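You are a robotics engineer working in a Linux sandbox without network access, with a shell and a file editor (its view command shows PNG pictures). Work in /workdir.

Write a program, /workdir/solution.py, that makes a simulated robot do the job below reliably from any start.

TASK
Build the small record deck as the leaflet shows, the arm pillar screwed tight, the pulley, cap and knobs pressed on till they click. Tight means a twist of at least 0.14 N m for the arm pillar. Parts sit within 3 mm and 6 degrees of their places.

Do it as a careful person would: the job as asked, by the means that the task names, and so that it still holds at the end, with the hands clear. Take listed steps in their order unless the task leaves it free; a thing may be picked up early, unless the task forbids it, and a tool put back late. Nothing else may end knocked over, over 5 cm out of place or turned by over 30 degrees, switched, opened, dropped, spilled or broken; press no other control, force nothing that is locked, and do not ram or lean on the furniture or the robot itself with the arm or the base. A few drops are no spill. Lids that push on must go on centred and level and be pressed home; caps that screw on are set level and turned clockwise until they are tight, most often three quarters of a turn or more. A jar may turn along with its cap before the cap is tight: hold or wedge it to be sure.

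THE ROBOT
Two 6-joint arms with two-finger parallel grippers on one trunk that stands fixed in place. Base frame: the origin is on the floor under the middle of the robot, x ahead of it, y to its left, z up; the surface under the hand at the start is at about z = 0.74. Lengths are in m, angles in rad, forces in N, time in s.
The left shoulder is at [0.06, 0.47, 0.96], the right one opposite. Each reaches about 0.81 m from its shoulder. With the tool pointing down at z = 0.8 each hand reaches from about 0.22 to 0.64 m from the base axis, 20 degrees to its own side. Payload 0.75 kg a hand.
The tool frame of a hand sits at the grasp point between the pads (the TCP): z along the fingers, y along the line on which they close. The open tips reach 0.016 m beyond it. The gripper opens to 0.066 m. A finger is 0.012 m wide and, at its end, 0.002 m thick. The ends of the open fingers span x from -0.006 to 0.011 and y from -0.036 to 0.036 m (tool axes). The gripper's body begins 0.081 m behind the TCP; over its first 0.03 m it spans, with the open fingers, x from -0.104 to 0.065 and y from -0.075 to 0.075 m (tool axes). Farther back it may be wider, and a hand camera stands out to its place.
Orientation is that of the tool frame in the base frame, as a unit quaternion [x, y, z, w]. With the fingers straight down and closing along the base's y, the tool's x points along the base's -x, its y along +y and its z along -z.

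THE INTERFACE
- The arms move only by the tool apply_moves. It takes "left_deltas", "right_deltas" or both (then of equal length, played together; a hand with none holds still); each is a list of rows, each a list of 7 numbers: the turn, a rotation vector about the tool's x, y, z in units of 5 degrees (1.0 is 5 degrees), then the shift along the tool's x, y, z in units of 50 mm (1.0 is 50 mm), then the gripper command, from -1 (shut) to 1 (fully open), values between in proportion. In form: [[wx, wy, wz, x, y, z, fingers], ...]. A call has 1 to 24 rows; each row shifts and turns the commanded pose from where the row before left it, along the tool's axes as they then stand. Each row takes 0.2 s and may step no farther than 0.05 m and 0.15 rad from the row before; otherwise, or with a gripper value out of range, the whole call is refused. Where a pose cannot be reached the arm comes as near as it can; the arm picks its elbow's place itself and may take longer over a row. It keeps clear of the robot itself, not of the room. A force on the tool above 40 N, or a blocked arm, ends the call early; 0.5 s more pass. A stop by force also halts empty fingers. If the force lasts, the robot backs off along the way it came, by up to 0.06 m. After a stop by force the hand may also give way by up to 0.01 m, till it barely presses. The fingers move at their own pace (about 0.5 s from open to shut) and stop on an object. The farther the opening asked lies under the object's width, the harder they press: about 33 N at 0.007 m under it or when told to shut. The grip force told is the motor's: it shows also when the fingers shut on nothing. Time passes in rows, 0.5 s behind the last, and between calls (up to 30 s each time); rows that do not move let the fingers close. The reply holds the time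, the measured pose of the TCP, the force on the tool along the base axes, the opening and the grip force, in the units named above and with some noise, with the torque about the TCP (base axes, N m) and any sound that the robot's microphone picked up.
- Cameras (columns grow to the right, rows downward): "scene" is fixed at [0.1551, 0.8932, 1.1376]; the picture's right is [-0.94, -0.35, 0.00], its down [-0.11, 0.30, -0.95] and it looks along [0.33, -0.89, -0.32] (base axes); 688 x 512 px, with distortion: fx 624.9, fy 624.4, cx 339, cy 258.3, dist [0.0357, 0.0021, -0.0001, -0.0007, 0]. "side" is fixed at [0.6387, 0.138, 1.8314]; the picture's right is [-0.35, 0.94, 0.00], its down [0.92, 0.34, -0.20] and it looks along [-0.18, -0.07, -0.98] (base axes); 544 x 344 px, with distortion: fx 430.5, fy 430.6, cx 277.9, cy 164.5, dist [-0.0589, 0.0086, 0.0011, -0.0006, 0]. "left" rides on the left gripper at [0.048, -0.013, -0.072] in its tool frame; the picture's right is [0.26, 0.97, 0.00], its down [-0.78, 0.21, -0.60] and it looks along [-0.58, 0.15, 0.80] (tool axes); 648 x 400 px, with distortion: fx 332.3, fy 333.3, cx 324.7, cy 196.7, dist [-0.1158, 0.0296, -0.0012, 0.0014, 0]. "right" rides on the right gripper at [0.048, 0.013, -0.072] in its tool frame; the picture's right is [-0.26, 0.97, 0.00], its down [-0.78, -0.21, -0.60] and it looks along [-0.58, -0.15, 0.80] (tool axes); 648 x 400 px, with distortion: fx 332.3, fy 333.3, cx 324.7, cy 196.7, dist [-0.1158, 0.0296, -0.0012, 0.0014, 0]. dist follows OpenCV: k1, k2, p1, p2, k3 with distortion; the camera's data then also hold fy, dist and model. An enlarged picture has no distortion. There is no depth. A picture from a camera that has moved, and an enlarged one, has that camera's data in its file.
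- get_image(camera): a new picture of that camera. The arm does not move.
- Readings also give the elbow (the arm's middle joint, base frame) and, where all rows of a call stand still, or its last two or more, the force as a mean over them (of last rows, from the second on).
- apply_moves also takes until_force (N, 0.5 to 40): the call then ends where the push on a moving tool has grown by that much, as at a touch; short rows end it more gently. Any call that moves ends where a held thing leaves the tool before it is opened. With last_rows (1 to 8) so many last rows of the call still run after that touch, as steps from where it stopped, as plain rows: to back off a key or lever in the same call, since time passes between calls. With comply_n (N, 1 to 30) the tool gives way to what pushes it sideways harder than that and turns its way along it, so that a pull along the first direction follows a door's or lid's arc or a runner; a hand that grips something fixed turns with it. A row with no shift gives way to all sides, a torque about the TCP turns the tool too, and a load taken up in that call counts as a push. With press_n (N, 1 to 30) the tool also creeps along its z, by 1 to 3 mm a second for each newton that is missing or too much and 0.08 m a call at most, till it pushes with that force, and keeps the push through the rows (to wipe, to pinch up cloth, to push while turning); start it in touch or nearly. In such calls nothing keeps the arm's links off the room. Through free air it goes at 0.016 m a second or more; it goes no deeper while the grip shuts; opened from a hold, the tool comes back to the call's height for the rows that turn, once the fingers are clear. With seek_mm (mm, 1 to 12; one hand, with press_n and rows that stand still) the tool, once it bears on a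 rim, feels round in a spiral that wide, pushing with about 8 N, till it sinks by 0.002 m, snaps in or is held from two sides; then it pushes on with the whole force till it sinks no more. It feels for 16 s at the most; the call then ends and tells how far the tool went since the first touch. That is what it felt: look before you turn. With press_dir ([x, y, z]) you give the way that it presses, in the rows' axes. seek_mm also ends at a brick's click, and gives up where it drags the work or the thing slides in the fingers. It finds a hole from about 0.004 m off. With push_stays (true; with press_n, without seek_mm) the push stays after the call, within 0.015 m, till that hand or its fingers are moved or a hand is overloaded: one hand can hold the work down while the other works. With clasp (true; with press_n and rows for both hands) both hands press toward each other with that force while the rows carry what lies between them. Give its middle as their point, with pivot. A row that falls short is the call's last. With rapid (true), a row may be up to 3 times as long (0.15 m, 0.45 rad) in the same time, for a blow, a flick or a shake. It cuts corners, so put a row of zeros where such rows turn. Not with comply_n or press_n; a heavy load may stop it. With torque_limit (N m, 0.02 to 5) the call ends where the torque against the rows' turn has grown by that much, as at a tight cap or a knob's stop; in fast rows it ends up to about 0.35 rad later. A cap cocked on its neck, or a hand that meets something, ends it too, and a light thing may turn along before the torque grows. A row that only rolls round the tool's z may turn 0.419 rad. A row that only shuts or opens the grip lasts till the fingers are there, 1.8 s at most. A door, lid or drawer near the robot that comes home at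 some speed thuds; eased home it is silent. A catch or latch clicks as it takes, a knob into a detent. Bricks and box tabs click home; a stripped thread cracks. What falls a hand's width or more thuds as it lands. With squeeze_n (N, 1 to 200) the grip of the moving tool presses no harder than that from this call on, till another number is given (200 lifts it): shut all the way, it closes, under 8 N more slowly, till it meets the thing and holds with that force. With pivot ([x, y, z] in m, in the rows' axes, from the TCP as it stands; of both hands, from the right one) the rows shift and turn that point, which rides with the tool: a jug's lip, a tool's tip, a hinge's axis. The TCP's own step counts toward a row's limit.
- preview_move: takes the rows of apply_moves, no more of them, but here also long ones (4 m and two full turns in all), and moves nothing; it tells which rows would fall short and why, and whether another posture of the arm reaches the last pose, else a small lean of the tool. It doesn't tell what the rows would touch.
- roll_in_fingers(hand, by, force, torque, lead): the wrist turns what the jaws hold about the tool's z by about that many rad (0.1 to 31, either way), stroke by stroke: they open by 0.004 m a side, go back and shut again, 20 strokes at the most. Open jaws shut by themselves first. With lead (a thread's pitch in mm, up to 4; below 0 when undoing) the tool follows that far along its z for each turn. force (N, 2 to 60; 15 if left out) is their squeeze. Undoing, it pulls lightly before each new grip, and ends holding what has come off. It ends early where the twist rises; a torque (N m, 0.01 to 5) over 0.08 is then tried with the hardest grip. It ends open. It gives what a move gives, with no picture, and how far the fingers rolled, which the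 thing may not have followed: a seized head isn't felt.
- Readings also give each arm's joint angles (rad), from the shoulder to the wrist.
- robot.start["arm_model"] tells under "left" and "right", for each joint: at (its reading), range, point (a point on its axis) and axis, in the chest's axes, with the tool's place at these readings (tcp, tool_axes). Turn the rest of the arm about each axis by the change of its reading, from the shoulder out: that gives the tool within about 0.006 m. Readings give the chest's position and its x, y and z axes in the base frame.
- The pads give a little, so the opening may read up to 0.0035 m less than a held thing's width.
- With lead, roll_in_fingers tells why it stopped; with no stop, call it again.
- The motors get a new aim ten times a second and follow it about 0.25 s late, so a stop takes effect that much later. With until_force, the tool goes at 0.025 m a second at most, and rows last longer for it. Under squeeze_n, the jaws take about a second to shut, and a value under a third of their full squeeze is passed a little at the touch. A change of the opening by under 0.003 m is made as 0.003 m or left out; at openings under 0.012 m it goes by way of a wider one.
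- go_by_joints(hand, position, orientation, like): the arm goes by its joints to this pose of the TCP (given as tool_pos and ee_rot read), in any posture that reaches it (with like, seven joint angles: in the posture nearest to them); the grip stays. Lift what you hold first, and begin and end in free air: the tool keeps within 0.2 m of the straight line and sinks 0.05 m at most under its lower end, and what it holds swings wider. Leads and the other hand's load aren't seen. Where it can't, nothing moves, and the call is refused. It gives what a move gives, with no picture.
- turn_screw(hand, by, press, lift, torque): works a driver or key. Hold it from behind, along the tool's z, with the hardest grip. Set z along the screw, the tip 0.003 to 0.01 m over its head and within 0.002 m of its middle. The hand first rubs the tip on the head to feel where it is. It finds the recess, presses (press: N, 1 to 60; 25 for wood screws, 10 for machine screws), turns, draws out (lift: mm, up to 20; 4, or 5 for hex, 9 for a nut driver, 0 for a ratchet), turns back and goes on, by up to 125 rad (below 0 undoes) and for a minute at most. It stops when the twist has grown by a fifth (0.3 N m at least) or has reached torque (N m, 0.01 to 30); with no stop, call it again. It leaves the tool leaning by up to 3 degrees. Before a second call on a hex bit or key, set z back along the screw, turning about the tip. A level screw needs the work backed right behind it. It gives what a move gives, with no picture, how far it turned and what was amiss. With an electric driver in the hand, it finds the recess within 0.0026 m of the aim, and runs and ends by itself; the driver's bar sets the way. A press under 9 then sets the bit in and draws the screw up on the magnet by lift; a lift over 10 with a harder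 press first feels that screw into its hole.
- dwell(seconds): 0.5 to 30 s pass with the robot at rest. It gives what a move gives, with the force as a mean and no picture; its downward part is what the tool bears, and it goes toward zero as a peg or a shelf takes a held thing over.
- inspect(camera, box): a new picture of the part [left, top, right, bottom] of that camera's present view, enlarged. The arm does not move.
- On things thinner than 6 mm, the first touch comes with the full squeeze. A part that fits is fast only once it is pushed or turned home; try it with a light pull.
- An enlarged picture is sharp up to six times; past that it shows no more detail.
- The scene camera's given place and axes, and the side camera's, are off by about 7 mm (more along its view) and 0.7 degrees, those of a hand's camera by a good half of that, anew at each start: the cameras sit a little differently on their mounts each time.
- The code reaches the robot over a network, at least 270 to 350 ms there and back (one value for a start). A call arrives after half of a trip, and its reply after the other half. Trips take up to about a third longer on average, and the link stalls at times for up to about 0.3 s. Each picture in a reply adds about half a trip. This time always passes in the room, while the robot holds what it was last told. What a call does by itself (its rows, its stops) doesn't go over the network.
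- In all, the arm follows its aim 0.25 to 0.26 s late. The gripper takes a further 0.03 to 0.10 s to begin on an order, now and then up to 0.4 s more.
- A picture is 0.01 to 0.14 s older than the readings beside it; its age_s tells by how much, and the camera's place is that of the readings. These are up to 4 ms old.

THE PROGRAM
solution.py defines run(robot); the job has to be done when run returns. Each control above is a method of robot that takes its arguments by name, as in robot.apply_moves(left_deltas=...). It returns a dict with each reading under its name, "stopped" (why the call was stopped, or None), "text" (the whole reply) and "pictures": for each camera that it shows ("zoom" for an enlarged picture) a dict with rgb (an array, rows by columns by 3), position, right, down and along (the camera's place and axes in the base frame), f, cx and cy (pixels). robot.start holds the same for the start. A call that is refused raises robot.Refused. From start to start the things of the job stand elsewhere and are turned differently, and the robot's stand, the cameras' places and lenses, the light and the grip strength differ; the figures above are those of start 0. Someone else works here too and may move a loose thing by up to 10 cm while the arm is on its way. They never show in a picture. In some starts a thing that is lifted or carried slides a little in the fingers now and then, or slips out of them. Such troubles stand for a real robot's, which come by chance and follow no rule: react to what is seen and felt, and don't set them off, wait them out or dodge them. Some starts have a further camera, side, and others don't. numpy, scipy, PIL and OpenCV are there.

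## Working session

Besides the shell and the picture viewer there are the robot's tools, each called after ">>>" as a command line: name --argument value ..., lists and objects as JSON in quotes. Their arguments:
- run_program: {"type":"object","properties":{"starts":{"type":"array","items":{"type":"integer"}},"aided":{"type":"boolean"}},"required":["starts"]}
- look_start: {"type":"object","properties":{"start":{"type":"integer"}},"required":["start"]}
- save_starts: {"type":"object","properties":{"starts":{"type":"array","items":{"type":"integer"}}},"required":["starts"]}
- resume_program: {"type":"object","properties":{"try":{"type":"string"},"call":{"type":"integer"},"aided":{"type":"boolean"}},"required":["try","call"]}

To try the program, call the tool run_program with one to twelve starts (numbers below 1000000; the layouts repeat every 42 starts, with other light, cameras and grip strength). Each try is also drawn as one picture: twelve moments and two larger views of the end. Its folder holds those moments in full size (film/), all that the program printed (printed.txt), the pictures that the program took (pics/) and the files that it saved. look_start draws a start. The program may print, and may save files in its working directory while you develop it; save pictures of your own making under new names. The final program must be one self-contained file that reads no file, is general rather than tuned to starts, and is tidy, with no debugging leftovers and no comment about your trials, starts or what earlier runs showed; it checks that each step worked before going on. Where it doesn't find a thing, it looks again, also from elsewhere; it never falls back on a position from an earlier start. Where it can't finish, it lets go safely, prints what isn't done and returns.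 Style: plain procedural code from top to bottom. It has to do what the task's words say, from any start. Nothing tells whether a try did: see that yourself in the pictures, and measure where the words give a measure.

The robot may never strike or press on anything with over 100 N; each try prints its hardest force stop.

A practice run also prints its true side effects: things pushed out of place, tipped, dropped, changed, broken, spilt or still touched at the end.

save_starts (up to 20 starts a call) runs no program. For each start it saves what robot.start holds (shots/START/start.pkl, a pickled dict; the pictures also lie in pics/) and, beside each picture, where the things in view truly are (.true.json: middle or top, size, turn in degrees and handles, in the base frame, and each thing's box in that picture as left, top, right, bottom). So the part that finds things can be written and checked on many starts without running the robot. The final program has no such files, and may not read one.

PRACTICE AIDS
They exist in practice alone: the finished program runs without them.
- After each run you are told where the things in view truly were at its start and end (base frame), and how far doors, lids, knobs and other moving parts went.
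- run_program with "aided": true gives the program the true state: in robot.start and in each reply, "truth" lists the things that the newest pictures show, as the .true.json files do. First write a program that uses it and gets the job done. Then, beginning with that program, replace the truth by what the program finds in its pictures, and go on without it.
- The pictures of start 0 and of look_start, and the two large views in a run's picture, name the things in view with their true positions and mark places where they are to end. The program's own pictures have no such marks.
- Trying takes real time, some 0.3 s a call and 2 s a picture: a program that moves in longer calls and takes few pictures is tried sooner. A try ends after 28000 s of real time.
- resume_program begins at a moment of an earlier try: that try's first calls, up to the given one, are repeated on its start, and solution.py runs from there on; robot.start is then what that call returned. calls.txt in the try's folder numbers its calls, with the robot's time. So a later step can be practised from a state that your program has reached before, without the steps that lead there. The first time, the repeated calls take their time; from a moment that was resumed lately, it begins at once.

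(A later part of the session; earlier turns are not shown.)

```bash
cd /workdir && cat src/n_job.py src/m_room.py
```

```text
# ---------------------------------------------------------------- the job

TRIES = 10


def locate(part):
    """Makes sure where a loose part lies; if it has gone, looks round its last place and then everywhere."""
    doubtful, searches = [], ((0, 0), (0.13, 0.06), (0.25, 0.06), (np.inf, 0.08), (np.inf, 0.2))
    for radius, margin in searches if part.vain_searches < 3 else searches[:1]:
        if radius == np.inf:
            for other in S.parts:
                other.pose = other.pose if other.mounted else None
        if radius == np.inf or (radius and part.last_seen is not None):
            points = table_points(margin)
            if radius < np.inf:
                points = points[np.linalg.norm((points - part.last_seen)[:, :2], axis=1) < radius]
            find_parts(survey(points))
        if part.pose is not None:
            place = carry(part.pose, part.core.centre)
            part.last_seen = place if part.last_seen is None or not radius else part.last_seen
            merit = examine(part)
            if merit > GOOD_MERIT:
                part.last_seen, part.not_at = place, []
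                return
            doubtful += [(merit, part.pose)] if merit else []
            part.pose, part.not_at = None, part.not_at + [place] * (radius > 0)
    part.not_at, part.vain_searches = [], part.vain_searches + 1
    if not doubtful:
        raise Setback("it cannot be found")
    part.pose = max(doubtful, key=lambda pair: pair[0])[1]


def fetch(part):
    stranded = stranded_knob(part)
    move = None if stranded else plan_pick(part)
    if move is None:
        return make_room(stranded or part)
    note('plan', part, None, [], (move.arm.name, round(angle_between(move.tool[:3, 2], -EZ) / DEG), round(move.own_cost, 2), round(move.cost, 2)))
    part.places, part.move = move.places, move
    pick_up(part, move)


def finish(part):
    """Looks how a mounted part sits, and fastens it, pushes it farther, takes it off again or counts it as done."""
    short, aside, turned = seat_error(part)
    note('error', part, None, [], np.array([short * 1000, aside * 1000, turned / DEG]))
    entered = aside < 2.5 * MM and turned < 9 * DEG and short < part.depth - 3 * MM
    if entered and part.fastening and not part.fastened and part.efforts < 5:
        part.efforts += 1
        if part.fastening == "click":
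            press_home(part)
        else:
            screw_tight(part, short)
    elif -2.8 * MM < short < {"click": 2.8, "screw": 1.4, None: 1.8}[part.fastening] * MM and aside < 2.5 * MM and turned < 5 * DEG:
        part.pose, part.done = inv(plinth_pose()) @ nearest_seat(part, base_pose(part), pose_of(part)), True
    elif part.doubts < 1 or part.fastened:
        part.doubts += 1
        part.fastened &= part.fastening == "click"
    elif entered and not part.fastening and short > 1.8 * MM and part.efforts < 2:
        part.efforts += 1
        push_on(part, short)
    else:
        part.doubts = 0
        fetch(part)
        raise Setback("it did not sit right")


def advance(part):
    """Takes the next step toward having the part in its place."""
    holder = next((arm for arm in S.arms if arm.held is part), None)
    if holder:
        goal = plan_place(holder, part.places) if holder.mishaps < (1 if part.level else 3) else None
        if goal is None:
            put_aside(holder)
        else:
            (install if goal[1] else put_down)(holder, goal[0])
        holder.mishaps = 0
    elif part.mounted:
        finish(part)
    else:
        locate(part)
        fetch(part)


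def recover(part):
    """After a setback: lets go of what isn't carried, and makes sure where the plinth and the board stand."""
    if part.move:
        part.mishaps[S.arms.index(part.move.arm), part.move.grasp] += 0.1
    for arm in S.arms:
        if arm.held and (arm.held.pose is not None or not holding(arm)):
            part.last_seen = true_tool(arm)[:3, 3]
            let_go(arm)
            seat = base_pose(part) @ part.seat
            if part.pose is None and norm(part.last_seen - seat[:3, 3]) < 0.1:
                part.pose, part.mounted = inv(plinth_pose()) @ seat, True  # It may have stayed on its seat.
        arm.mishaps = arm.mishaps + 1 if arm.held else 0
    find_plinth()
    find_board()


def attempt(label, step, *arguments):
    """Takes a step; if it goes wrong in any way, says so and returns false."""
    try:
        step(*arguments)
    except Exception as reason:
        print("%s: %s" % (label, reason))
        note('SETBACK', None, None, [], '%s: %s' % (label, reason if isinstance(reason, Setback) else traceback.format_exc()))
        return False
    return True


def mount(part):
    """Works on the part till it is done; false if too much has gone wrong before that."""
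    setbacks, upset = 0, False
    for _ in range(6 * TRIES):
        upset = not attempt(part.label, recover if upset else advance, part)
        setbacks += upset
        if part.done or setbacks > TRIES:
            break
    return part.done


def on_the_brink(part):
    """Whether the part lies on its round side at the board's very edge, from where a jolt would send it rolling off."""
    x, y, _ = np.abs(carry(inv(S.board) @ part.pose, part.core.centre))
    return part.round and abs(part.pose[2, 2]) < 0.3 and abs(max(x - 0.39, y - 0.16)) < 4 * MM


def lift_away(part):
    locate(part)
    move = plan_pick(part, to_seat=False)
    if move and on_the_brink(part):
        pick_up(part, move)


def get_ready(camera):
    views = look_round(camera)
    learn_green(views)
    S.parts, S.first_plinth = list_parts(), plinth_pose()
    find_parts(views)
    note('found', None, None, views, ['%s %.2f' % (p.name[:4], p.fit.merit) for p in S.parts if p.pose is not None])


def mount_all():
    """Mounts what is not done, always the first such part in the leaflet; false if one cannot be mounted."""
    for _ in range(2 * len(S.parts)):
        part = next((part for part in S.parts if not part.done), None)
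        if part is None:
            return True
        note('checkpoint', part, None, [])
        if not mount(part):
            break
    return False


def build():
    """Mounts the parts, then looks again at those that only rest on their seats."""
    for part in S.parts:
        if part.pose is not None and on_the_brink(part):
            attempt(part.label, lift_away, part)
            clear_hands()
            attempt(part.label, locate, part)
    if mount_all():
        part_named("headshell").done = part_named("counterweight").done = False
        mount_all()


def clear_hand(arm, at_once):
    if arm.held and arm.held.pose is not None:
        let_go(arm)
    elif arm.held:
        (set_down if at_once else put_aside)(arm)
    park(arm)


def clear_hands():
    for arm in sorted(S.arms, key=lambda arm: arm.held is None):
        for at_once in (False, False, True, True):
            if attempt(arm.name + " hand", clear_hand, arm, at_once):
                break


def run(robot):
    start_up(robot)
    if any(attempt("looking round", get_ready, camera) for camera in ("scene", "right", "left")):
        build()
    clear_hands()
    faults = [part.label + (" is not in its place" if not part.done else " is not known to be fast")
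              for part in S.parts or list_parts() if not part.done or (part.fastening and not part.fastened)]
    print("Not done: " + "; ".join(faults) if faults else "The record deck is built.")


# ---------------------------------------------------------------- making room
# Where the plinth stands so that a part or its seat is out of reach, it is drawn aside by one of its bare posts.

FEET = np.array([(x, y, 0) for x in (-122, 122) for y in (-82, 82)]) * MM
MOST_SHIFT, MOST_TURN = 0.04, 20 * DEG
POST = SimpleNamespace(symmetries=np.array([np.eye(4), END_FOR_END]), mass=0,
                       grasps=grasps_of(cylinder(3, -10, 0, "metal").solids, [((0, 0, -3.5), EX, 6)]))


def place_plinth(pose):
    S.calibration[PLINTH_STATE] = *pose[:3, 3], heading(pose[:3, 0])


def dragged(pose, post, shift):
    """The plinth's pose after this point of it has been drawn along, with its four feet sliding."""
    for _ in range(8):
        lever = pose[:3, :3] @ post
        turn = np.cross(lever, shift / 8)[2] / (FEET[0] @ FEET[0] + lever @ lever)
        pose = shifted(turned_about(pose, carry(pose, post), turn), shift / 8)
    return pose


def overhang(pose):
    """How far the outermost foot of the plinth would stand beyond the board's edge."""
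    return (np.abs(carry(inv(S.board) @ pose, FEET)) - BOARD.corners.max(0))[:, :2].max()


def possible_drags():
    """The ways of drawing the plinth that a hand can make, which leave it on the board, clear of all else
    and near where it first stood."""
    pose, ground = plinth_pose(), ground_map(bodies())
    floor = ground_map(bodies()[:2] + [(part.shape, part.pose) for part in S.parts if part.pose is not None and not part.mounted])
    outline_points, drags = skin(SimpleNamespace(solids=SHAPES["plinth"].solids[:1]), 5 * MM), []
    for part in S.parts:
        post = part.seat[:3, 3] + EZ * part.depth
        for angle in np.arange(0, 2 * np.pi, np.pi / 8) if part.name in ("idler", "pillar", "knob") and not part.mounted else ():
            way = rot(EZ * angle) @ EX
            costs, tools = grasp_costs(POST, POST.grasps, frame(carry(pose, post), rot(EZ * angle)), ground)
            for distance in np.arange(0.01, 0.085, 0.01):
                end = dragged(pose, post, way * distance)
                change = twist_between(S.first_plinth, end)
                reached = [np.where(reach_margin(arm, moved(own, way * (distance + 0.01))) > 0.05, 0, np.inf)
                           for arm, own in zip(S.arms, tools)]
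                efforts = costs + POST.grasps.costs + reached
                if (not np.isfinite(efforts).any() or norm(change[:2]) > MOST_SHIFT or abs(change[5]) > MOST_TURN
                        or overhang(end) > max(overhang(pose), -0.01)
                        or height_at(floor[ROOMY], carry(end, outline_points)).max() > S.board[2, 3] + 6 * MM):
                    break
                n, grasp = np.unravel_index(efforts.argmin(), efforts.shape)
                drags.append(SimpleNamespace(arm=S.arms[n], tool=inv(pose) @ tools[n, grasp], post=post, way=way,
                                             distance=distance, end=end, cost=efforts.min() + 4 * distance))
    return drags


def fitting_cost(part):
    """How hard the part is to seat or to press home, whichever is worse; pressing needs some reach to spare."""
    seating = seat_costs(part, part.grasps, ground_map(bodies([part])))[0].min()
    if part.fastening != "click":
        return seating
    pressing, arm, tool, _ = plan_press(part)
    return max(seating, min(pressing + 25 * max(0.08 - reach_margin(arm, tool), 0), 4))


def awkwardness(part, plinth):
    """How hard the part would be to take up and to fit with the plinth at this pose."""
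    now = plinth_pose()
    place_plinth(plinth)
    cost, ground = fitting_cost(part), ground_map(bodies([part]))
    if np.isfinite(cost) and part.pose is not None:
        cost += min(grasp_costs(part, part.grasps, pose_of(part), ground, liberty=liberty)[0].min() for liberty in LIBERTIES[:40:8])
    place_plinth(now)
    return cost


def stranded_knob(part):
    """A knob whose seat is all but out of reach, while the post that this part is about to cover can still be drawn."""
    if part.name not in ("pillar", "knob") or part.looked_ahead:
        return None
    part.looked_ahead = True
    return next((knob for knob in S.parts if knob.name == "knob" and not knob.mounted and fitting_cost(knob) > FAIR_COST), None)


def grip_post(arm, tool):
    """Shuts the fingers on a post of the plinth. One view leaves its distance in doubt, so after a miss they go farther."""
    arm.width = POST.grasps.widths[0]
    arm.opening = arm.width + FINGER_ROOM
    go(arm, backed(plinth_pose() @ tool, BACK_OFF))
    sight_plinth(shot(arm), mounted_things())
    S.plinth_sure = False
    for farther in (0, 3 * MM, 5.5 * MM):
        reach_for(arm, plinth_pose() @ tool @ frame(farther * unit(PAD_POINTS[1] - arm.mount[:3, 3])), FINGER_ROOM)
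        set_fingers(arm, 0)
        note('post', None, None, [], (farther, arm.gap))
        if arm.gap > 2 * MM:
            return
        let_go(arm)
    raise Setback("the fingers have missed the plinth's post")


def drag_plinth(drag):
    """Draws the plinth along in short steps, pulling harder where it sticks and less where it runs ahead."""
    arm, point, force = drag.arm, PAD_POINTS[1], 6
    grip_post(arm, drag.tool)
    start = true_tool(arm)
    goal, short = shifted(start, drag.way * drag.distance), drag.distance
    for _ in range(40):
        step = min(short, 6 * MM)
        aim = reading_for(arm, shifted(goal, -drag.way * (short - step))) + strain_for(arm, drag.way * force, point)
        if short < 4 * MM or force > 26 or arm.gap < 2 * MM or not follow(arm, np.array([aim] * 2), free=False):
            break
        short, before = miss_of(arm, goal, point, drag.way)[1], short
        force = max(force + min(600 * (step - before + short), 2.5), 0)
        note('drag', None, None, [], np.r_[force, short * 1000, miss_of(arm, goal, point, drag.way)[0] * 1000, force_on(arm), arm.gap * 1000])
    place_plinth(dragged(plinth_pose(), drag.post, (carry(true_tool(arm), point) - carry(start, point)) * (1, 1, 0)))
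    loosen_plinth(5 * MM, 2 * DEG)
    let_go(arm)
    find_plinth()


def make_room(part):
    costs = [(drag.cost + 2 * awkwardness(part, drag.end), drag) for drag in possible_drags()]
    cost, drag = min(costs, key=lambda pair: pair[0], default=(np.inf, None))
    if not np.isfinite(cost):
        raise Setback("no hand can bring it to its place")
    note('room', part, None, [], (drag.arm.name, drag.post, drag.way, drag.distance, drag.cost, cost))
    drag_plinth(drag)
```

```bash
cd /workdir && cat src/f_motion.py src/y_dev.py exp/run_a.py
```

```text
# ---------------------------------------------------------------- moving
# Friction keeps each joint anywhere in a band round its command. An arm's `lag` is how far each joint reads
# above its command while it turns upward; turning downward it reads a band's width higher.

FRICTION_BAND = np.array([6, 44, 14, 4, 7, 6]) * 0.001
USUAL_LAG = np.array([-2.5, 8, -3, -2, -3, -2.5]) * 0.001
LAG_RANGE = np.array([5, 18, 10, 8, 8, 6]) * 0.001
JOINT_STIFFNESS = np.array([140, 265, 227, 75, 140, 25])  # N m for each radian that a joint is held off its command.
FULL_GAP = 0.066
PARKED = np.array([0, -0.45, 1.75, 0, 1.5, 0])


def distance_to_hands(part):
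    """How far the nearest hand is from a mounted or held part, or from the part that it sits on."""
    if not part.mounted:
        return 0.0 if any(arm.held is part for arm in S.arms) else np.inf
    carrier = part_named(part.base) if part.base else part
    return min(np.linalg.norm(carry(pose_of(carrier), carrier.skin) - true_tool(arm)[:3, 3], axis=1).min() for arm in S.arms)


def listen(reply):
    """Notes when a part is heard to click home or to pop off again; it is the one that a hand is nearest to."""
    sounds = " ".join(line for line in reply.get("text", "").splitlines() if "heard" in line)
    for sound in re.findall("snap|click|pop", sounds):
        parts = [part for part in S.parts if part.fastening == "click" and part.fastened == (sound == "pop")]
        part = min(parts, key=distance_to_hands, default=None)
        if part and np.isfinite(distance_to_hands(part)):
            part.fastened, part.done, part.efforts = sound != "pop", False, 0
            note('heard', part, None, [], sound)
    return reply


def take_reading(reading):
    S.reading = listen(reading)
    for arm in S.arms:
        arm.q = joints_at(arm, read_tool(arm), np.delete(reading[arm.name + "_joint angles"], 2) * JOINT_SIGNS[arm.name])
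        arm.gap = reading[arm.name + "_finger_gap"]


def read_tool(arm):
    return frame(S.reading[arm.name + "_tool_pos"], Rotation.from_quat(S.reading[arm.name + "_ee_rot"]).as_matrix())


def force_on(arm):
    return np.array(S.reading[arm.name + "_ft_force"])


def strain_for(arm, force, point):
    """How far the command must lie beyond the joints for this point of the tool to press with this force."""
    tool, axes, points = chain(arm, arm.q)
    return np.cross(axes, carry(tool, point) - points) @ force / JOINT_STIFFNESS


def side_pull(arm, point, way):
    """A blocked point that is commanded along `way` swerves, since the joints give unevenly. This sideways shift of
    the command, for each length by which the point is held back, keeps it pressing straight."""
    tool, axes, points = chain(arm, arm.q)
    shift = strain_for(arm, way, point) @ np.cross(axes, carry(tool, point) - points)
    return shift / (shift @ way) - way


def guess_command(arm):
    """Infers the command from the readings, after a call that has set it to the measured pose."""
    bearing = strain_for(arm, -EZ * np.clip(force_on(arm)[2] - 3, 0, 8), np.zeros(3))
    arm.aim = arm.q + bearing - arm.lag - FRICTION_BAND * (0.5, 0, 0.5, 0.5, 0.5, 0.5)


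def send_rows(arm, rows, **options):
    """Plays these rows; false if the call was cut short."""
    rows = [[float(value) for value in row] + [float(np.clip(2 * arm.opening / FULL_GAP - 1, -1, 1))] for row in rows]
    take_reading(S.robot.apply_moves(**{arm.name + "_deltas": rows}, **options))
    if S.reading["stopped"] or "out of reach" in S.reading["text"]:
        guess_command(arm)
        return False
    return True


def command(arm, aims):
    """Commands these joint angles, a row each; false if the call was cut short."""
    rows = []
    for aim in aims:
        step = inv(chain(arm, arm.aim)[0]) @ chain(arm, aim)[0]
        parts = int(max(norm(step[:3, 3]) / 0.045, norm(rotvec(step[:3, :3])) / 0.14)) + 1
        poses = [chain(arm, q)[0] for q in np.linspace(arm.aim, aim, parts + 1)]
        steps = [inv(a) @ b for a, b in zip(poses, poses[1:])]
        rows += [np.r_[rotvec(s[:3, :3]) / (5 * DEG), s[:3, 3] / 0.05] for s in steps]
        arm.aim = aim
    return all(send_rows(arm, rows[first:first + 24]) for first in range(0, len(rows), 24))


def learn_lag(arm, way, gain):
    """Updates the lag of the joints that have just turned this way (1, -1 or 0 for each)."""
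    strain = arm.q - arm.aim
    edge = strain - FRICTION_BAND * (way < 0)
    lag = np.clip(arm.lag + gain * (way != 0) * (edge - arm.lag), strain - FRICTION_BAND, strain)
    arm.lag = np.clip(lag, USUAL_LAG - LAG_RANGE, USUAL_LAG + LAG_RANGE)
    arm.aim = arm.aim + lag - arm.lag  # Any more than that means that the command is not where it was thought to be.


def follow(arm, path, free=True):
    """Leads the joints through these readings, taking up the friction band wherever one turns back."""
    start = arm.q
    lag, aims, last = np.clip(start - arm.aim, arm.lag, arm.lag + FRICTION_BAND), [], start
    way = np.zeros(6)
    for q in path:
        moving = np.abs(q - last) > 0.0004
        way, last = np.where(moving, np.sign(q - last), way), np.where(moving, q, last)
        aims.append(q - np.where(way > 0, arm.lag, np.where(way < 0, arm.lag + FRICTION_BAND, lag)))
    if not command(arm, aims):
        return False
    if free:
        learn_lag(arm, way * (np.abs(path - start).max(0) > 0.002), 0.85)
    return True


def paced(arm, path, stride):
    """The path cut into rows of about this length, with shorter ones at both ends."""
    poses = [chain(arm, q)[0] for q in path]
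    steps = [twist_between(a, b) for a, b in zip(poses, poses[1:])]
    run = np.r_[0, np.cumsum([max(norm(s[:3]), 0.25 * norm(s[3:])) + 1e-9 for s in steps])]
    count = int(run[-1] / stride) + 1
    strides = np.r_[0.4, np.ones(count), 0.4, 0.12, 0.04] if run[-1] > 2 * MM else np.ones(1)
    marks = np.cumsum(strides) / strides.sum() * run[-1]
    return np.array([np.interp(marks, run, joint) for joint in np.transpose(path)]).T


def straight_path(arm, T):
    here = true_tool(arm)
    step = twist_between(here, T)
    return [arm.q] + [reading_for(arm, nudged(here, step * share)) for share in np.linspace(0, 1, 9)[1:]]


def out_of_range(path, slack):
    """Whether these joint readings jump, or end beyond the joints' usable ranges by more than the slack."""
    return ((path[-1] < JOINT_LOW - slack) | (path[-1] > JOINT_HIGH + slack / 2)).any() or np.abs(np.diff(path, axis=0)).max() > 0.5


def glide(arm, T, stride=0.012, free=True):
    """Takes the tool to T on a straight line; false if the call was cut short."""
    path = np.array(straight_path(arm, T))
    if out_of_range(path, 0.12):
        note('reach', None, None, [], (arm.name, path[0], path[-1], np.abs(np.diff(path, axis=0)).max(0), [f.name for f in traceback.extract_stack()[-5:]]))
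        raise Setback("a pose is out of the arm's reach")
    return follow(arm, paced(arm, path, stride), free)


def withdraw(arm, T):
    """Draws the tool back to T, or as far toward it as the arm can."""
    path = np.array(straight_path(arm, T))
    while len(path) > 1 and out_of_range(path, 0.1):
        path = path[:-1]
    if len(path) > 1:
        follow(arm, paced(arm, path, 0.007), free=False)


CUBE = np.stack(np.meshgrid(*[np.linspace(-1, 1, 21)] * 3), -1).reshape(-1, 3)


def nudge(arm, point, shift, way, free=True):
    """Shifts a point that rides with the tool by a few millimetres, most exactly across `way`.

    Small turns are followed unevenly, so the command is only shifted: as far as it takes with the joints' friction."""
    tool, axes, points = chain(arm, arm.q)
    per_shift = np.linalg.inv(np.c_[np.cross(axes, tool[:3, 3] - points), axes].T)[:, :3]
    lever, weights = np.cross(axes, carry(tool, point) - points), np.eye(3) - 0.7 * np.outer(way, way)
    best = shift
    for span in (7 * MM, 0.8 * MM):
        tries = best + span * CUBE
        strain = arm.q - arm.aim - tries @ per_shift.T
        turns = np.clip(strain, arm.lag, arm.lag + FRICTION_BAND) - strain
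        pick = ((((turns @ lever - shift) @ weights) ** 2).sum(1) + 0.01 * ((tries - shift) ** 2).sum(1)).argmin()
        best, turn = tries[pick], turns[pick]
    aimed = chain(arm, arm.aim)[0]
    arm.aim = joints_for(arm, shifted(aimed, best))
    if not send_rows(arm, [np.r_[0, 0, 0, best @ aimed[:3, :3] / 0.1]] * 2):
        return False
    if free:
        learn_lag(arm, np.sign(turn) * (np.abs(turn) > 0.0005), 0.5)
    return True


def must(done):
    if not done:
        raise Setback("the arm was stopped")


def miss_of(arm, T, point, way):
    """How far the point lies from where it would with the tool at T: across `way`, and short along it."""
    miss = carry(T, point) - carry(true_tool(arm), point)
    return miss - way * (miss @ way), float(miss @ way)


def close_in(arm, T, point, way, gap, tolerance, slack=3.5 * MM):
    """Creeps along `way` toward the tool pose T till the point is in line with its place, and short of it by the gap
    or up to `slack` more."""
    for _ in range(8):
        across, short = miss_of(arm, T, point, way)
        spare = short - gap
        note('close', None, None, [], np.r_[across, spare] * 1000)
        if norm(across) < tolerance and -1 * MM < spare < slack:
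            return
        if force_on(arm) @ way < -17 and spare > 3 * MM:
            raise Setback("something is in the way")
        step = spare - 0.3 * slack
        must(nudge(arm, point, 0.85 * across + way * np.minimum(step, max(2 * MM, step - 2 * MM)), way))


def lean(arm, force, point):
    """Makes a point of the tool press on what it touches with this force; false if the call was cut short."""
    strain = strain_for(arm, force, point)
    edge = np.clip(strain / 0.01, -1, 1) * (0.5, 1, 1, 0, 0, 0)
    return command(arm, np.linspace(arm.aim, arm.q + strain - arm.lag - FRICTION_BAND * (1 - edge) / 2, 4)[1:])


def set_fingers(arm, opening):
    arm.opening = float(np.clip(opening, 0, FULL_GAP))
    send_rows(arm, np.zeros((2, 6)))


def way_up(arm, q, ground, points):
    """Joint readings that lead straight up from q till these points on the tool are well clear of everything."""
    path, T = [q], true_tool(arm, q)
    while len(path) < 10 and clearance(ground, T, points, ROOMY) < 0.012 and within_reach(arm, shifted(T, EZ * 0.008), -0.05):
        T = shifted(T, EZ * 0.008)
        path.append(reading_for(arm, T))


def ease_shoulder(arm, ground, points):
    """Raises a heavy part by the elbow alone, swings it inward round the wrist and lowers it again as far as there
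    is room. From there the shoulder can lift it."""
    def excess(q):
        return overload(arm, chain(arm, q)[0], arm.held.mass)

    def passable(before, q, room):
        return not out_of_range([before, q], 0.2) and clearance(ground, true_tool(arm, q), points, ROOMY) > room

    if not arm.held.mass or excess(arm.q) < 0.08:
        return
    elbows = np.linspace(arm.q[2], min(arm.q[2], JOINT_LOW[2]), 8)
    wrists = np.array([chain(arm, np.r_[arm.q[:2], elbow, arm.q[3:]])[2][-1] for elbow in elbows])
    paths = [[joints_for(arm, shifted(chain(arm, arm.q)[0], wrist - wrists[0])) for wrist in wrists] for _ in range(2)]
    for path, turn in zip(paths, (-0.08, 0.08)):
        while excess(path[-1]) > 0.02:
            q = joints_for(arm, turned_about(chain(arm, path[-1])[0], wrists[-1], turn))
            if not passable(path[-1], q, 0):
                break
            path.append(q)
        for step in np.diff(wrists[::-1], axis=0):
            q = joints_for(arm, shifted(chain(arm, path[-1])[0], step))
            if not passable(path[-1], q, 0.03):
                break
            path.append(q)
    path = min(paths, key=lambda path: excess(path[-1]) + 0.0005 * len(path))
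    note('ease', None, None, [], (excess(arm.q), excess(path[-1]), arm.q, path[-1]))
    must(follow(arm, paced(arm, path, 0.015), free=False))


def travel(arm, goal):
    """Swings the joints to these readings, in an arch high enough to clear everything."""
    gaps = np.linspace(arm.gap, arm.opening, 1 if arm.held else int(abs(arm.opening - arm.gap) / (8 * MM)) + 2)
    points = np.unique(np.vstack([hand_points(gap)[0] for gap in gaps]), axis=0)
    ground = ground_map(bodies())
    if arm.held:
        points = np.r_[points, carry(arm.grasp, arm.held.skin)]
        ease_shoulder(arm, ground, points)
    up, down = way_up(arm, arm.q, ground, points), way_up(arm, goal, ground, points)[::-1]
    if norm(true_tool(arm, goal)[:2, 3] - true_tool(arm)[:2, 3]) < 0.004 and np.abs(goal - arm.q).max() < 0.15:
        up, down = up[:1], down[-1:]
    share = np.linspace(0, 1, 61)[:, None]
    arch = np.minimum(1, 7 * np.minimum(share, 1 - share)) * np.array([0, -1, 0, 0, 0, 0])
    across = np.clip(1.2 * share - 0.1, 0, 1)
    best = None
    for height in np.arange(0, 0.65, 0.05):
        path = up[-1] + (across if height else share) * (down[0] - up[-1]) + height * arch
        tools = np.array([true_tool(arm, q) for q in path])
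        free = clearance(ground, tools, points, ROOMY)
        ends = [free[end] - 0.004 + 0.5 * np.linalg.norm(tools[:, :3, 3] - tools[end, :3, 3], axis=1) for end in (0, -1)]
        lack = (np.minimum(0.012, np.minimum(*ends)) - free).max()
        if best is None or lack < best[0]:
            best = (lack, path)
        if lack <= 0:
            break
    rise, rest = paced(arm, up, 0.012)[:-2], paced(arm, np.r_[best[1], down], 0.022 if arm.held else 0.032)
    if len(rise) and len(gaps) > 2:  # The fingers stay as they are till they are clear.
        opening, arm.opening = arm.opening, arm.gap
        risen, arm.opening, rise = follow(arm, rise, free=False), opening, rise[:0]
        must(risen)
    must(follow(arm, np.r_[rise, rest]))


def park(arm):
    if np.abs(arm.q - PARKED).max() > 0.1:
        travel(arm, PARKED)


def go(arm, T):
    """Takes the tool to T through free space, with the other arm out of the way."""
    for other in S.arms:
        if other is not arm:
            park(other)
    travel(arm, reading_for(arm, T))


# ================================================================ development hooks
import pickle, time, traceback, os
np.set_printoptions(precision=2,suppress=True,linewidth=220)
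U6=np.r_[[1000]*3,[57.3]*3]
DEV=SimpleNamespace(views=[],calls=[],n=0,k=0,last_truth=None,log=None,t0=time.time())
class Spy:
    def __init__(s,r): s.r=r; s.start=r.start; s.Refused=r.Refused
    def __getattr__(s,name):
        def call(**k):
            DEV.n+=1; r=getattr(s.r,name)(**k)
            DEV.calls.append((name,k,{a:b for a,b in r.items() if a!='pictures'}))
            if r.get('truth'): DEV.last_truth=r['truth']
            extra=[l for l in r.get('text','').split('\n') if l and not l.startswith(('left','right','t:','chest'))]
            if name not in('get_image','inspect') and (r.get('stopped') or any(w in r['text'] for w in('heard','reach'))): log('  !',name,r.get('stopped'),' | '.join(extra)[:300])
            return r
        return call
def log(*a):
    if DEV.log is None: DEV.log=open('log.txt','w')
    print('%4d %4.0f'%(DEV.n,time.time()-DEV.t0),*a,file=DEV.log,flush=True)
def dev_draw(view,items,scale=1):
    img=np.ascontiguousarray(view.rgb[:,:,::-1])
    for k,(shape,T) in enumerate(items):
        e,px,n,d=visible_edges(shape,T,view,7)
        for p in px: cv2.circle(img,(int(p[0]*16),int(p[1]*16)),14,[(0,255,0),(255,0,255),(0,255,255),(255,255,0)][k%4],-1,cv2.LINE_AA,4)
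    return img
def dev_pack(v):
    d={k:x for k,x in vars(v).items() if k not in('levels','cache','arm','blockers','carried','rgb')}
    d['png']=cv2.imencode('.jpg',v.rgb,[cv2.IMWRITE_JPEG_QUALITY,95,cv2.IMWRITE_JPEG_SAMPLING_FACTOR,cv2.IMWRITE_JPEG_SAMPLING_FACTOR_444])[1]; d['arm']=v.arm.name; d['gap']=v.arm.gap
    return d
def note(what,part,fit,views,more=None):
    if what=='checkpoint':
        if os.path.exists('ck_%d%s.pkl'%([p is part for p in S.parts].index(True),part.name)): return log('AGAIN',part.name)
        take_reading(S.robot.dwell(seconds=0.5)); return checkpoint('%d%s'%([p is part for p in S.parts].index(True),part.name))
    if what=='found': DEV.views=views; dev_dump(board=S.board); DEV.views=views=[]
    DEV.k+=1; s=''
    if fit is not None:
        s='merit %.2f edge %.2f n %d'%(getattr(fit,'merit',0),fit.score,fit.count)
        if what=='measure' or what=='plinth': s+=' moved %s'%(twist_between(more,fit.pose)*U6); more=None
        else: s+=' at %s axis %s'%(carry(fit.pose,part.middle)*1000,fit.pose[:3,2])
    name=part.name if part else 'plinth'
    for i,v in enumerate(views):
        os.makedirs('n',exist_ok=True)
        cv2.imwrite('n/%03d_%s_%s%d.jpg'%(DEV.k,what,name,i),dev_draw(v,[(SHAPES[name],fit.pose)] if fit else []))
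    if views: pickle.dump(dict(views=[dict(dev_pack(v),blockers=v.blockers) for v in views],pose=fit and fit.pose,name=name,green=views[0].arm.__dict__.get('green')),open('n/%03d.pkl'%DEV.k,'wb'))
    log('#%d'%DEV.k,what,name,s,'' if more is None else more)
def dev_dump(**more):
    pickle.dump(dict(views=[dev_pack(v) for v in DEV.views],calls=DEV.calls,n0=DEV.n-len(DEV.calls),cal=S.calibration,doubt=S.doubt,
        mounts={a.name:(a.mount,a.given_mount) for a in S.arms},**more),open('dev.pkl','wb'))
def checkpoint(tag):
    robot=S.robot; S.robot=None; reading=S.reading; S.reading={k:v for k,v in reading.items() if k!='pictures'}
    for seen in S.sightings: seen.rgb=None
    pickle.dump((vars(S),DEV.n),open('ck_%s.pkl'%tag,'wb')); S.robot=robot; log('CHECKPOINT',tag,DEV.n)
def restore(robot,path):
    d,DEV.n=pickle.load(open(path,'rb')); vars(S).update(d); S.robot=robot
    old=S.parts; S.parts=list_parts()
    for a,b in zip(old,S.parts):
        for key in ('pose','mounted','fastened','done','last_seen','clicks'):
            if hasattr(a,key): setattr(b,key,getattr(a,key))
        for arm in S.arms:
            if arm.held is a: arm.held=b
    if 'left_tool_pos' in robot.start: take_reading(robot.start)
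def dev_run(robot,job):
    robot=Spy(robot)
    try: job(robot)
    except Exception: log(traceback.format_exc()); print('CRASH')
    pickle.dump((DEV.calls),open('calls.pkl','wb'))
def true_of(label):
    return [t for t in (DEV.last_truth or []) if label.split()[-1] in t['name']]
whole_job=run
def run(robot): dev_run(robot,whole_job)
```

```bash
cd /workdir && cat src/j_finding.py; grep -n "arm" src/b_shapes.py; cat exp/run_ease.py exp/res.py mk
```

```text
# ---------------------------------------------------------------- finding the parts
# Colours are judged against the board's green, as ranges of log(red / green), log(blue / green) and log(brightness).

COLOURS = {
    "black": ((0.04, 0.22), (0.03, 0.22), (-3, -0.35)), "brass": ((0.12, 0.36), (-0.7, -0.13), (-1.2, 1)),
    "cream": ((0.11, 0.22), (-0.11, 0.02), (-0.45, 0.9)), "metal": ((0.05, 0.18), (0.07, 0.28), (-1.4, 1)),
    "orange": ((0.48, 1.2), (-0.9, -0.17), (-1.2, 0.7)), "red": ((0.42, 1.3), (-0.05, 0.25), (-1.6, 0.3)),
    "cork": ((0.28, 0.45), (-0.3, -0.1), (-0.6, 0.5)), "hole": ((-0.1, 1.2), (-0.9, 0.3), (-3, -0.75))}
COLOUR_SOFTNESS = (0.035, 0.04, 0.15)
SEARCH_STEP = 2 * MM
FAIR_MERIT, GOOD_MERIT, CLEAR_MERIT = 0.24, 0.37, 0.48


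def learn_green(views):
    """Notes how the board looks in each hand's camera."""
    board = carry(S.board, np.mgrid[-380:381:10, -150:151:10, 0:1].reshape(3, -1).T * MM)
    for arm in S.arms:
        seen = np.vstack([sample(view.levels[0], project(view, board[shown(view, board)])[0])
                          for view in views if view.arm is arm])
        arm.green = np.median(seen[greenness(seen) > np.median(greenness(seen))], axis=0)


def colour_map(view, colour):
    """How well each pixel of the half-size picture matches the colour, from 0 to 1."""
    if colour not in view.cache:
        red, green, blue = cv2.split(np.log((level(view, 1) + np.float32(12)) / (view.arm.green + 12)))
        tints = (red - green, blue - green, (red + green + blue) / 3)
        miss = sum(((tint - np.clip(tint, *span)) / soft) ** 2
                   for tint, span, soft in zip(tints, COLOURS[colour], COLOUR_SOFTNESS))
        view.cache[colour] = np.exp(-0.5 * miss).astype(np.float16)
    return view.cache[colour]


def colour_charts(views, colours):
    """Maps of where the views agree on each colour with edges nearby, at three heights over the ground."""
    points = carry(S.board, np.moveaxis(np.mgrid[-600:600:3, -240:240:3, 0:1][..., 0], 0, -1) * MM)
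    points[..., 2] = height_at(fixed_ground(), points)
    raised = points + EZ * np.array([9, 20, 33]).reshape(3, 1, 1, 1) * MM
    charts, total = {colour: np.zeros(raised.shape[:3]) for colour in colours}, np.full(raised.shape[:3], 0.1)
    for view in views:
        distance = np.linalg.norm(raised - view.pose[:3, 3], axis=3)
        seen = distance < 0.45
        seen[seen] = shown(view, raised[seen])
        column, row = np.round(project(view, raised[seen])[0] / 2).astype(int).T
        weight = (0.25 / np.maximum(distance[seen], 0.2)) ** 3
        busy = np.minimum(0.15 + 2.5 * cv2.GaussianBlur(edge_maps(view, 1).astype(np.float32).max(0), (0, 0), 2), 1)[row, column]
        total[seen] += weight
        for colour in colours:
            charts[colour][seen] += weight * busy * colour_map(view, colour)[row, column]
    return {colour: chart / total for colour, chart in charts.items()}, points


def likely_places(part, charts, points):
    """The places where a patch of the part's colour and size stands out, the clearest first."""
    size = (0.65 if part.colour == "red" else 0.5) * part.core.bound / (3 * MM)
    standing_out = np.max([cv2.GaussianBlur(chart, (0, 0), size) - 0.8 * cv2.GaussianBlur(chart, (0, 0), 2.5 * size)
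                           for chart in charts[part.colour]], axis=0)
    peaks = (standing_out >= cv2.dilate(standing_out, np.ones((9, 9)))) & (standing_out > 0.12 * standing_out.max())
    return points[peaks][np.argsort(-standing_out[peaks])]


def visible_patches(shape, T, view):
    """The pixels and colours of the sample points on those faces of the shape that the view shows."""
    points, normals, colours = shape.patches
    eye = carry(inv(T), view.pose[:3, 3])
    seen = np.flatnonzero((unit(eye - points) * normals).sum(1) > 0.25)
    seen = seen[~hidden(shape.solids, points[seen], eye) & shown(view, carry(T, points[seen]))]
    return project(view, carry(T, points[seen]))[0], colours[seen]


def lookup(maps, layers, pixels):
    spots = np.clip(np.round(pixels).astype(int), 0, np.array(maps.shape[:0:-1]) - 1)
    return maps[layers, spots[..., 1], spots[..., 0]].astype(np.float32)


def colour_matches(shape, T, view, offsets):
    """How well each visible patch has its colour, for each of these offsets in the picture."""
    pixels, colours = visible_patches(shape, T, view)
    matches = np.zeros((len(offsets), len(pixels)))
    for colour in set(colours):
        matches[:, colours == colour] = lookup(colour_map(view, colour)[None], 0, (pixels[colours == colour] + offsets[:, None]) / 2)
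    return np.where(colours == "metal", 0.65 + 0.25 * matches, matches)  # Bare metal mirrors whatever is near.


def merit(edges, colours):
    return edges * (0.25 + 0.75 * colours)


def orientations(part, place):
    """The ways in which the part may lie at this place: level, tipped over the board's edge, as it is thought to lie
    or, near where it was lost, leaning on something."""
    level_ways = [R for stance in part.stances for R in headings(part, stance, 60 if part.name == "arm" else 18)]
    local, tipped = carry(inv(S.board), place), []
    for axis, half in ((EX, 0.39), (EY, 0.16)):
        if abs(abs(local @ axis) - half) < 0.022 and part.radius < 0.05:
            tipped += [(np.cross(EZ, S.board[:3, :3] @ axis * np.sign(local @ axis)), R) for R in level_ways[:19]]
    if part.pose is None and part.last_seen is not None and norm((place - part.last_seen)[:2]) < 0.1:
        tipped = [(hinge, R) for hinge in (EX, EY, -EX, -EY) for R in level_ways]
    turns = level_ways + [rot(hinge * tilt * DEG) @ R for hinge, R in tipped for tilt in (18, 38)]
    return turns if part.pose is None else turns + [part.pose[:3, :3]]


def pose_guesses(part, views, place, reach, ground):
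    """For each orientation, the best pose of the part on the ground within reach of the place; the best first."""
    steps = np.arange(-reach, reach + 1e-6, SEARCH_STEP)
    shifts, guesses = np.array([(x, y, 0) for x in steps for y in steps]), []
    for R in orientations(part, place):
        T = frame((place - R @ part.core.centre) * (1, 1, 0), R)
        corners = carry(T, part.shape.corners)
        shifts[:, 2] = (height_at(ground, corners + shifts[:, None]) - corners[:, 2]).max(1)
        rise = EZ * np.median(shifts[:, 2])
        T, edges, colours = shifted(T, rise), [], []
        for view in views:
            _, pixels, normals, depth = visible_edges(part.shape, T, view, 3)
            if len(pixels) < 8:
                continue
            core = carry(T, part.core.centre)
            offsets = project(view, core + shifts - rise)[0] - project(view, core)[0]
            n = int(np.clip(np.round(np.log2(0.7 * SEARCH_STEP * view.f / np.median(depth))), 0, 4))
            every = len(pixels) // 60 + 1
            ways = np.round(np.arctan2(normals[::every, 1], normals[::every, 0]) / (np.pi / 8)).astype(int) % 8
            edges.append(lookup(edge_maps(view, n), ways, (pixels[::every] + offsets[:, None]) / 2 ** n + 1))
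            colours.append(colour_matches(part.shape, T, view, offsets))
        if edges:
            edges, colours = np.hstack(edges), np.hstack(colours)
            scores = merit(edges.sum(1) / (edges.shape[1] + 10), colours.sum(1) / (colours.shape[1] + 1))
            guesses.append((scores.max(), shifted(T, shifts[scores.argmax()] - rise)))
    return sorted(guesses, key=lambda guess: -guess[0])


def judge(part, pose, views):
    """The merit of a pose by its edges and the colours inside them; each view may be off by a millimetre or two.
    It is marked down if a whole piece of the shape is not to be seen."""
    fits = [fit_pose(part.shape, pose, [view], stiffness(1.5 * MM, 0.01), np.array([1.3, 0.8, 0.5]) * MM) for view in views]
    colours = np.hstack([colour_matches(part.shape, fit.pose, view, np.zeros((1, 2))) for fit, view in zip(fits, views)])
    counts = np.array([min(fit.count, 120) for fit in fits])
    edges = np.exp(counts @ np.log([fit.score + 0.01 for fit in fits]) / (counts.sum() + 1e-9))
    pieces, matches = np.hstack([np.zeros((2, 0))] + [
        (term.edges[:, 12], best_matches(term, 0 * term.size, 0.8 * MM)[1]) for fit in fits for term in fit.terms])
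    weakest = min((matches[pieces == n].mean() for n in set(pieces) - {-1} if (pieces == n).mean() > 0.12), default=1)
    edges *= np.interp(weakest, (0.12, 0.35), (0.55, 1)) * counts.sum() / (counts.sum() + 10)
    return merit(edges, colours.sum() / (colours.size + 1))


def about(T, point, prior):
    """A prior on the twist of a point of the thing, restated for the twist of the thing's frame."""
    lever = np.eye(6)
    lever[:3, 3:] = np.cross(T[:3, :3] @ point, np.eye(3))
    return lever.T @ prior @ lever


def refine(part, views, guess):
    prior = about(guess, part.middle, stiffness((4 * MM, 4 * MM, 2 * MM), (0.12, 0.12, 0.2)))
    widths = np.array([4, 2.5, 2, 1.3, 1][0 if part.radius > 0.05 else 2:]) * MM
    turns = (0, -7 * DEG, 7 * DEG) if 0.025 < part.radius < 0.05 and abs(guess[2, 2]) < 0.9 else (0,)
    starts = [turned_about(guess, carry(guess, part.core.centre), turn) for turn in turns]
    fit = max((fit_pose(part.shape, T, views, prior, widths, guess) for T in starts), key=lambda fit: fit.score)
    fit.merit = judge(part, fit.pose, views) * (0.9 if fit.pose[2, 2] < -0.7 and not part.two_faced else 1)
    return fit


def views_of(place, radius, views, things):
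    """The nearest views that show the place, with only those blockers that may hide something within the radius."""
    found = []
    for view in sorted(views, key=lambda view: norm(view.pose[:3, 3] - place)):
        eye, near = view.pose[:3, 3], []
        for shape, T in view.blockers + things:
            offsets = carry(T, [solid.centre for solid in shape.solids]) - eye
            along = np.clip(offsets @ unit(place - eye), 0, norm(place - eye))
            aside = np.linalg.norm(offsets - np.outer(along, unit(place - eye)), axis=1) - radius * along / norm(place - eye)
            solids = [solid for solid, gap in zip(shape.solids, aside) if gap < solid.bound]
            near += [(SimpleNamespace(solids=solids), T)] if solids else []
        view = SimpleNamespace(**{**vars(view), "blockers": near})
        if len(found) < 5 and shown(view, place + EZ * np.array([[0.012], [0.02]])).any():
            found.append(view)
    return found


def search_part(part, views, places, reach, lift=0.0):
    """The best fit of the part near any of these places, on or this much above the ground; None if no view shows them."""
    ground, things = fixed_ground() + lift, bodies([part])[2:]
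    sights = [views_of(place, part.radius * 1.5 + reach + 0.02, views, things) for place in places]
    guesses = [(score - 0.02 * rank, T, own) for place, own in zip(places, sights)
               for rank, (score, T) in enumerate(pose_guesses(part, own[:3], place, reach, ground)[:5])]
    fits = [refine(part, own, T) for _, T, own in sorted(guesses, key=lambda guess: -guess[0])[:10]]
    return max(fits, key=lambda fit: fit.merit, default=None)


def ruled_out(part, place):
    """Whether another part is known to lie at this place, or a look from near has not shown this one there."""
    others = [(carry(pose_of(other), other.core.centre), 0.85 * other.core.bound) for other in S.parts
              if other is not part and other.pose is not None and not (other.name == "platter" and other.mounted)]
    return any(norm((middle - place)[:2]) < radius for middle, radius in others + [(spot, 0.015) for spot in part.not_at])


def find_parts(views):
    """Looks in these views for all parts whose place isn't known: clear fits at likely places count first, then
    clear fits elsewhere, then faint ones."""
    missing = sorted([part for part in S.parts if part.pose is None], key=lambda part: -part.radius)
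    charts, points = colour_charts([facing(view, bodies()[2:]) for view in views], {part.colour for part in missing})
    for least, counts, reach in ((GOOD_MERIT, [6], 14), (GOOD_MERIT, [6, 16, 28], 14), (GOOD_MERIT, [6], 30), (0.17, [8], 14)):
        for part in missing:
            places = [place for place in likely_places(part, charts, points) if not ruled_out(part, place)]
            for first, last in zip([0] + counts, counts):
                if part.pose is None and places[first:last]:
                    fit = search_part(part, views, places[first:last], reach * MM + 0.1 * part.core.bound)
                    if fit and fit.merit > least:
                        part.pose = fit.pose
                        part.fit = fit
136:    "arm": shape_of(cylinder(11, 0, 16, "metal"), ring(4.2, 16),
plain_line_up=line_up
COUNT=[0]
def line_up(arm,tool):
    r=plain_line_up(arm,tool)
    if arm.held.name=='platter':
        COUNT[0]+=1
        note('tilt',arm.held,None,[],angle_between((true_tool(arm)@arm.grasp)[:3,2],EZ)/DEG)
        if COUNT[0]==1: raise Setback('provoked')
        if COUNT[0]==2:
            arm.mishaps=3; raise Setback('provoked again')
    return r
def job(robot):
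    start_up(robot); get_ready('scene')
    for part in S.parts[2:4]:
        note('checkpoint', part, None, []); mount(part)
    clear_hands()
    print([p.done for p in S.parts[2:4]])
def run(robot): dev_run(robot,job)
def job(robot):
    restore(robot,'/workdir/runs/032_start55/ck_8headshell.pkl')
    mount(part_named('headshell'))
def run(robot): dev_run(robot,job)
#!/bin/bash
# mk [extra.py]: builds solution.py from the sources; with an argument adds the dev hooks and that file
cd /workdir
if [ -n "$1" ]; then cat src/[a-w]_*.py src/y_dev.py "$@" > solution.py; else cat src/[a-w]_*.py > solution.py; fi
python3 -m pyflakes solution.py 2>/dev/null | head; python3 -c "import ast;ast.parse(open('solution.py').read())"; wc -l solution.py
```

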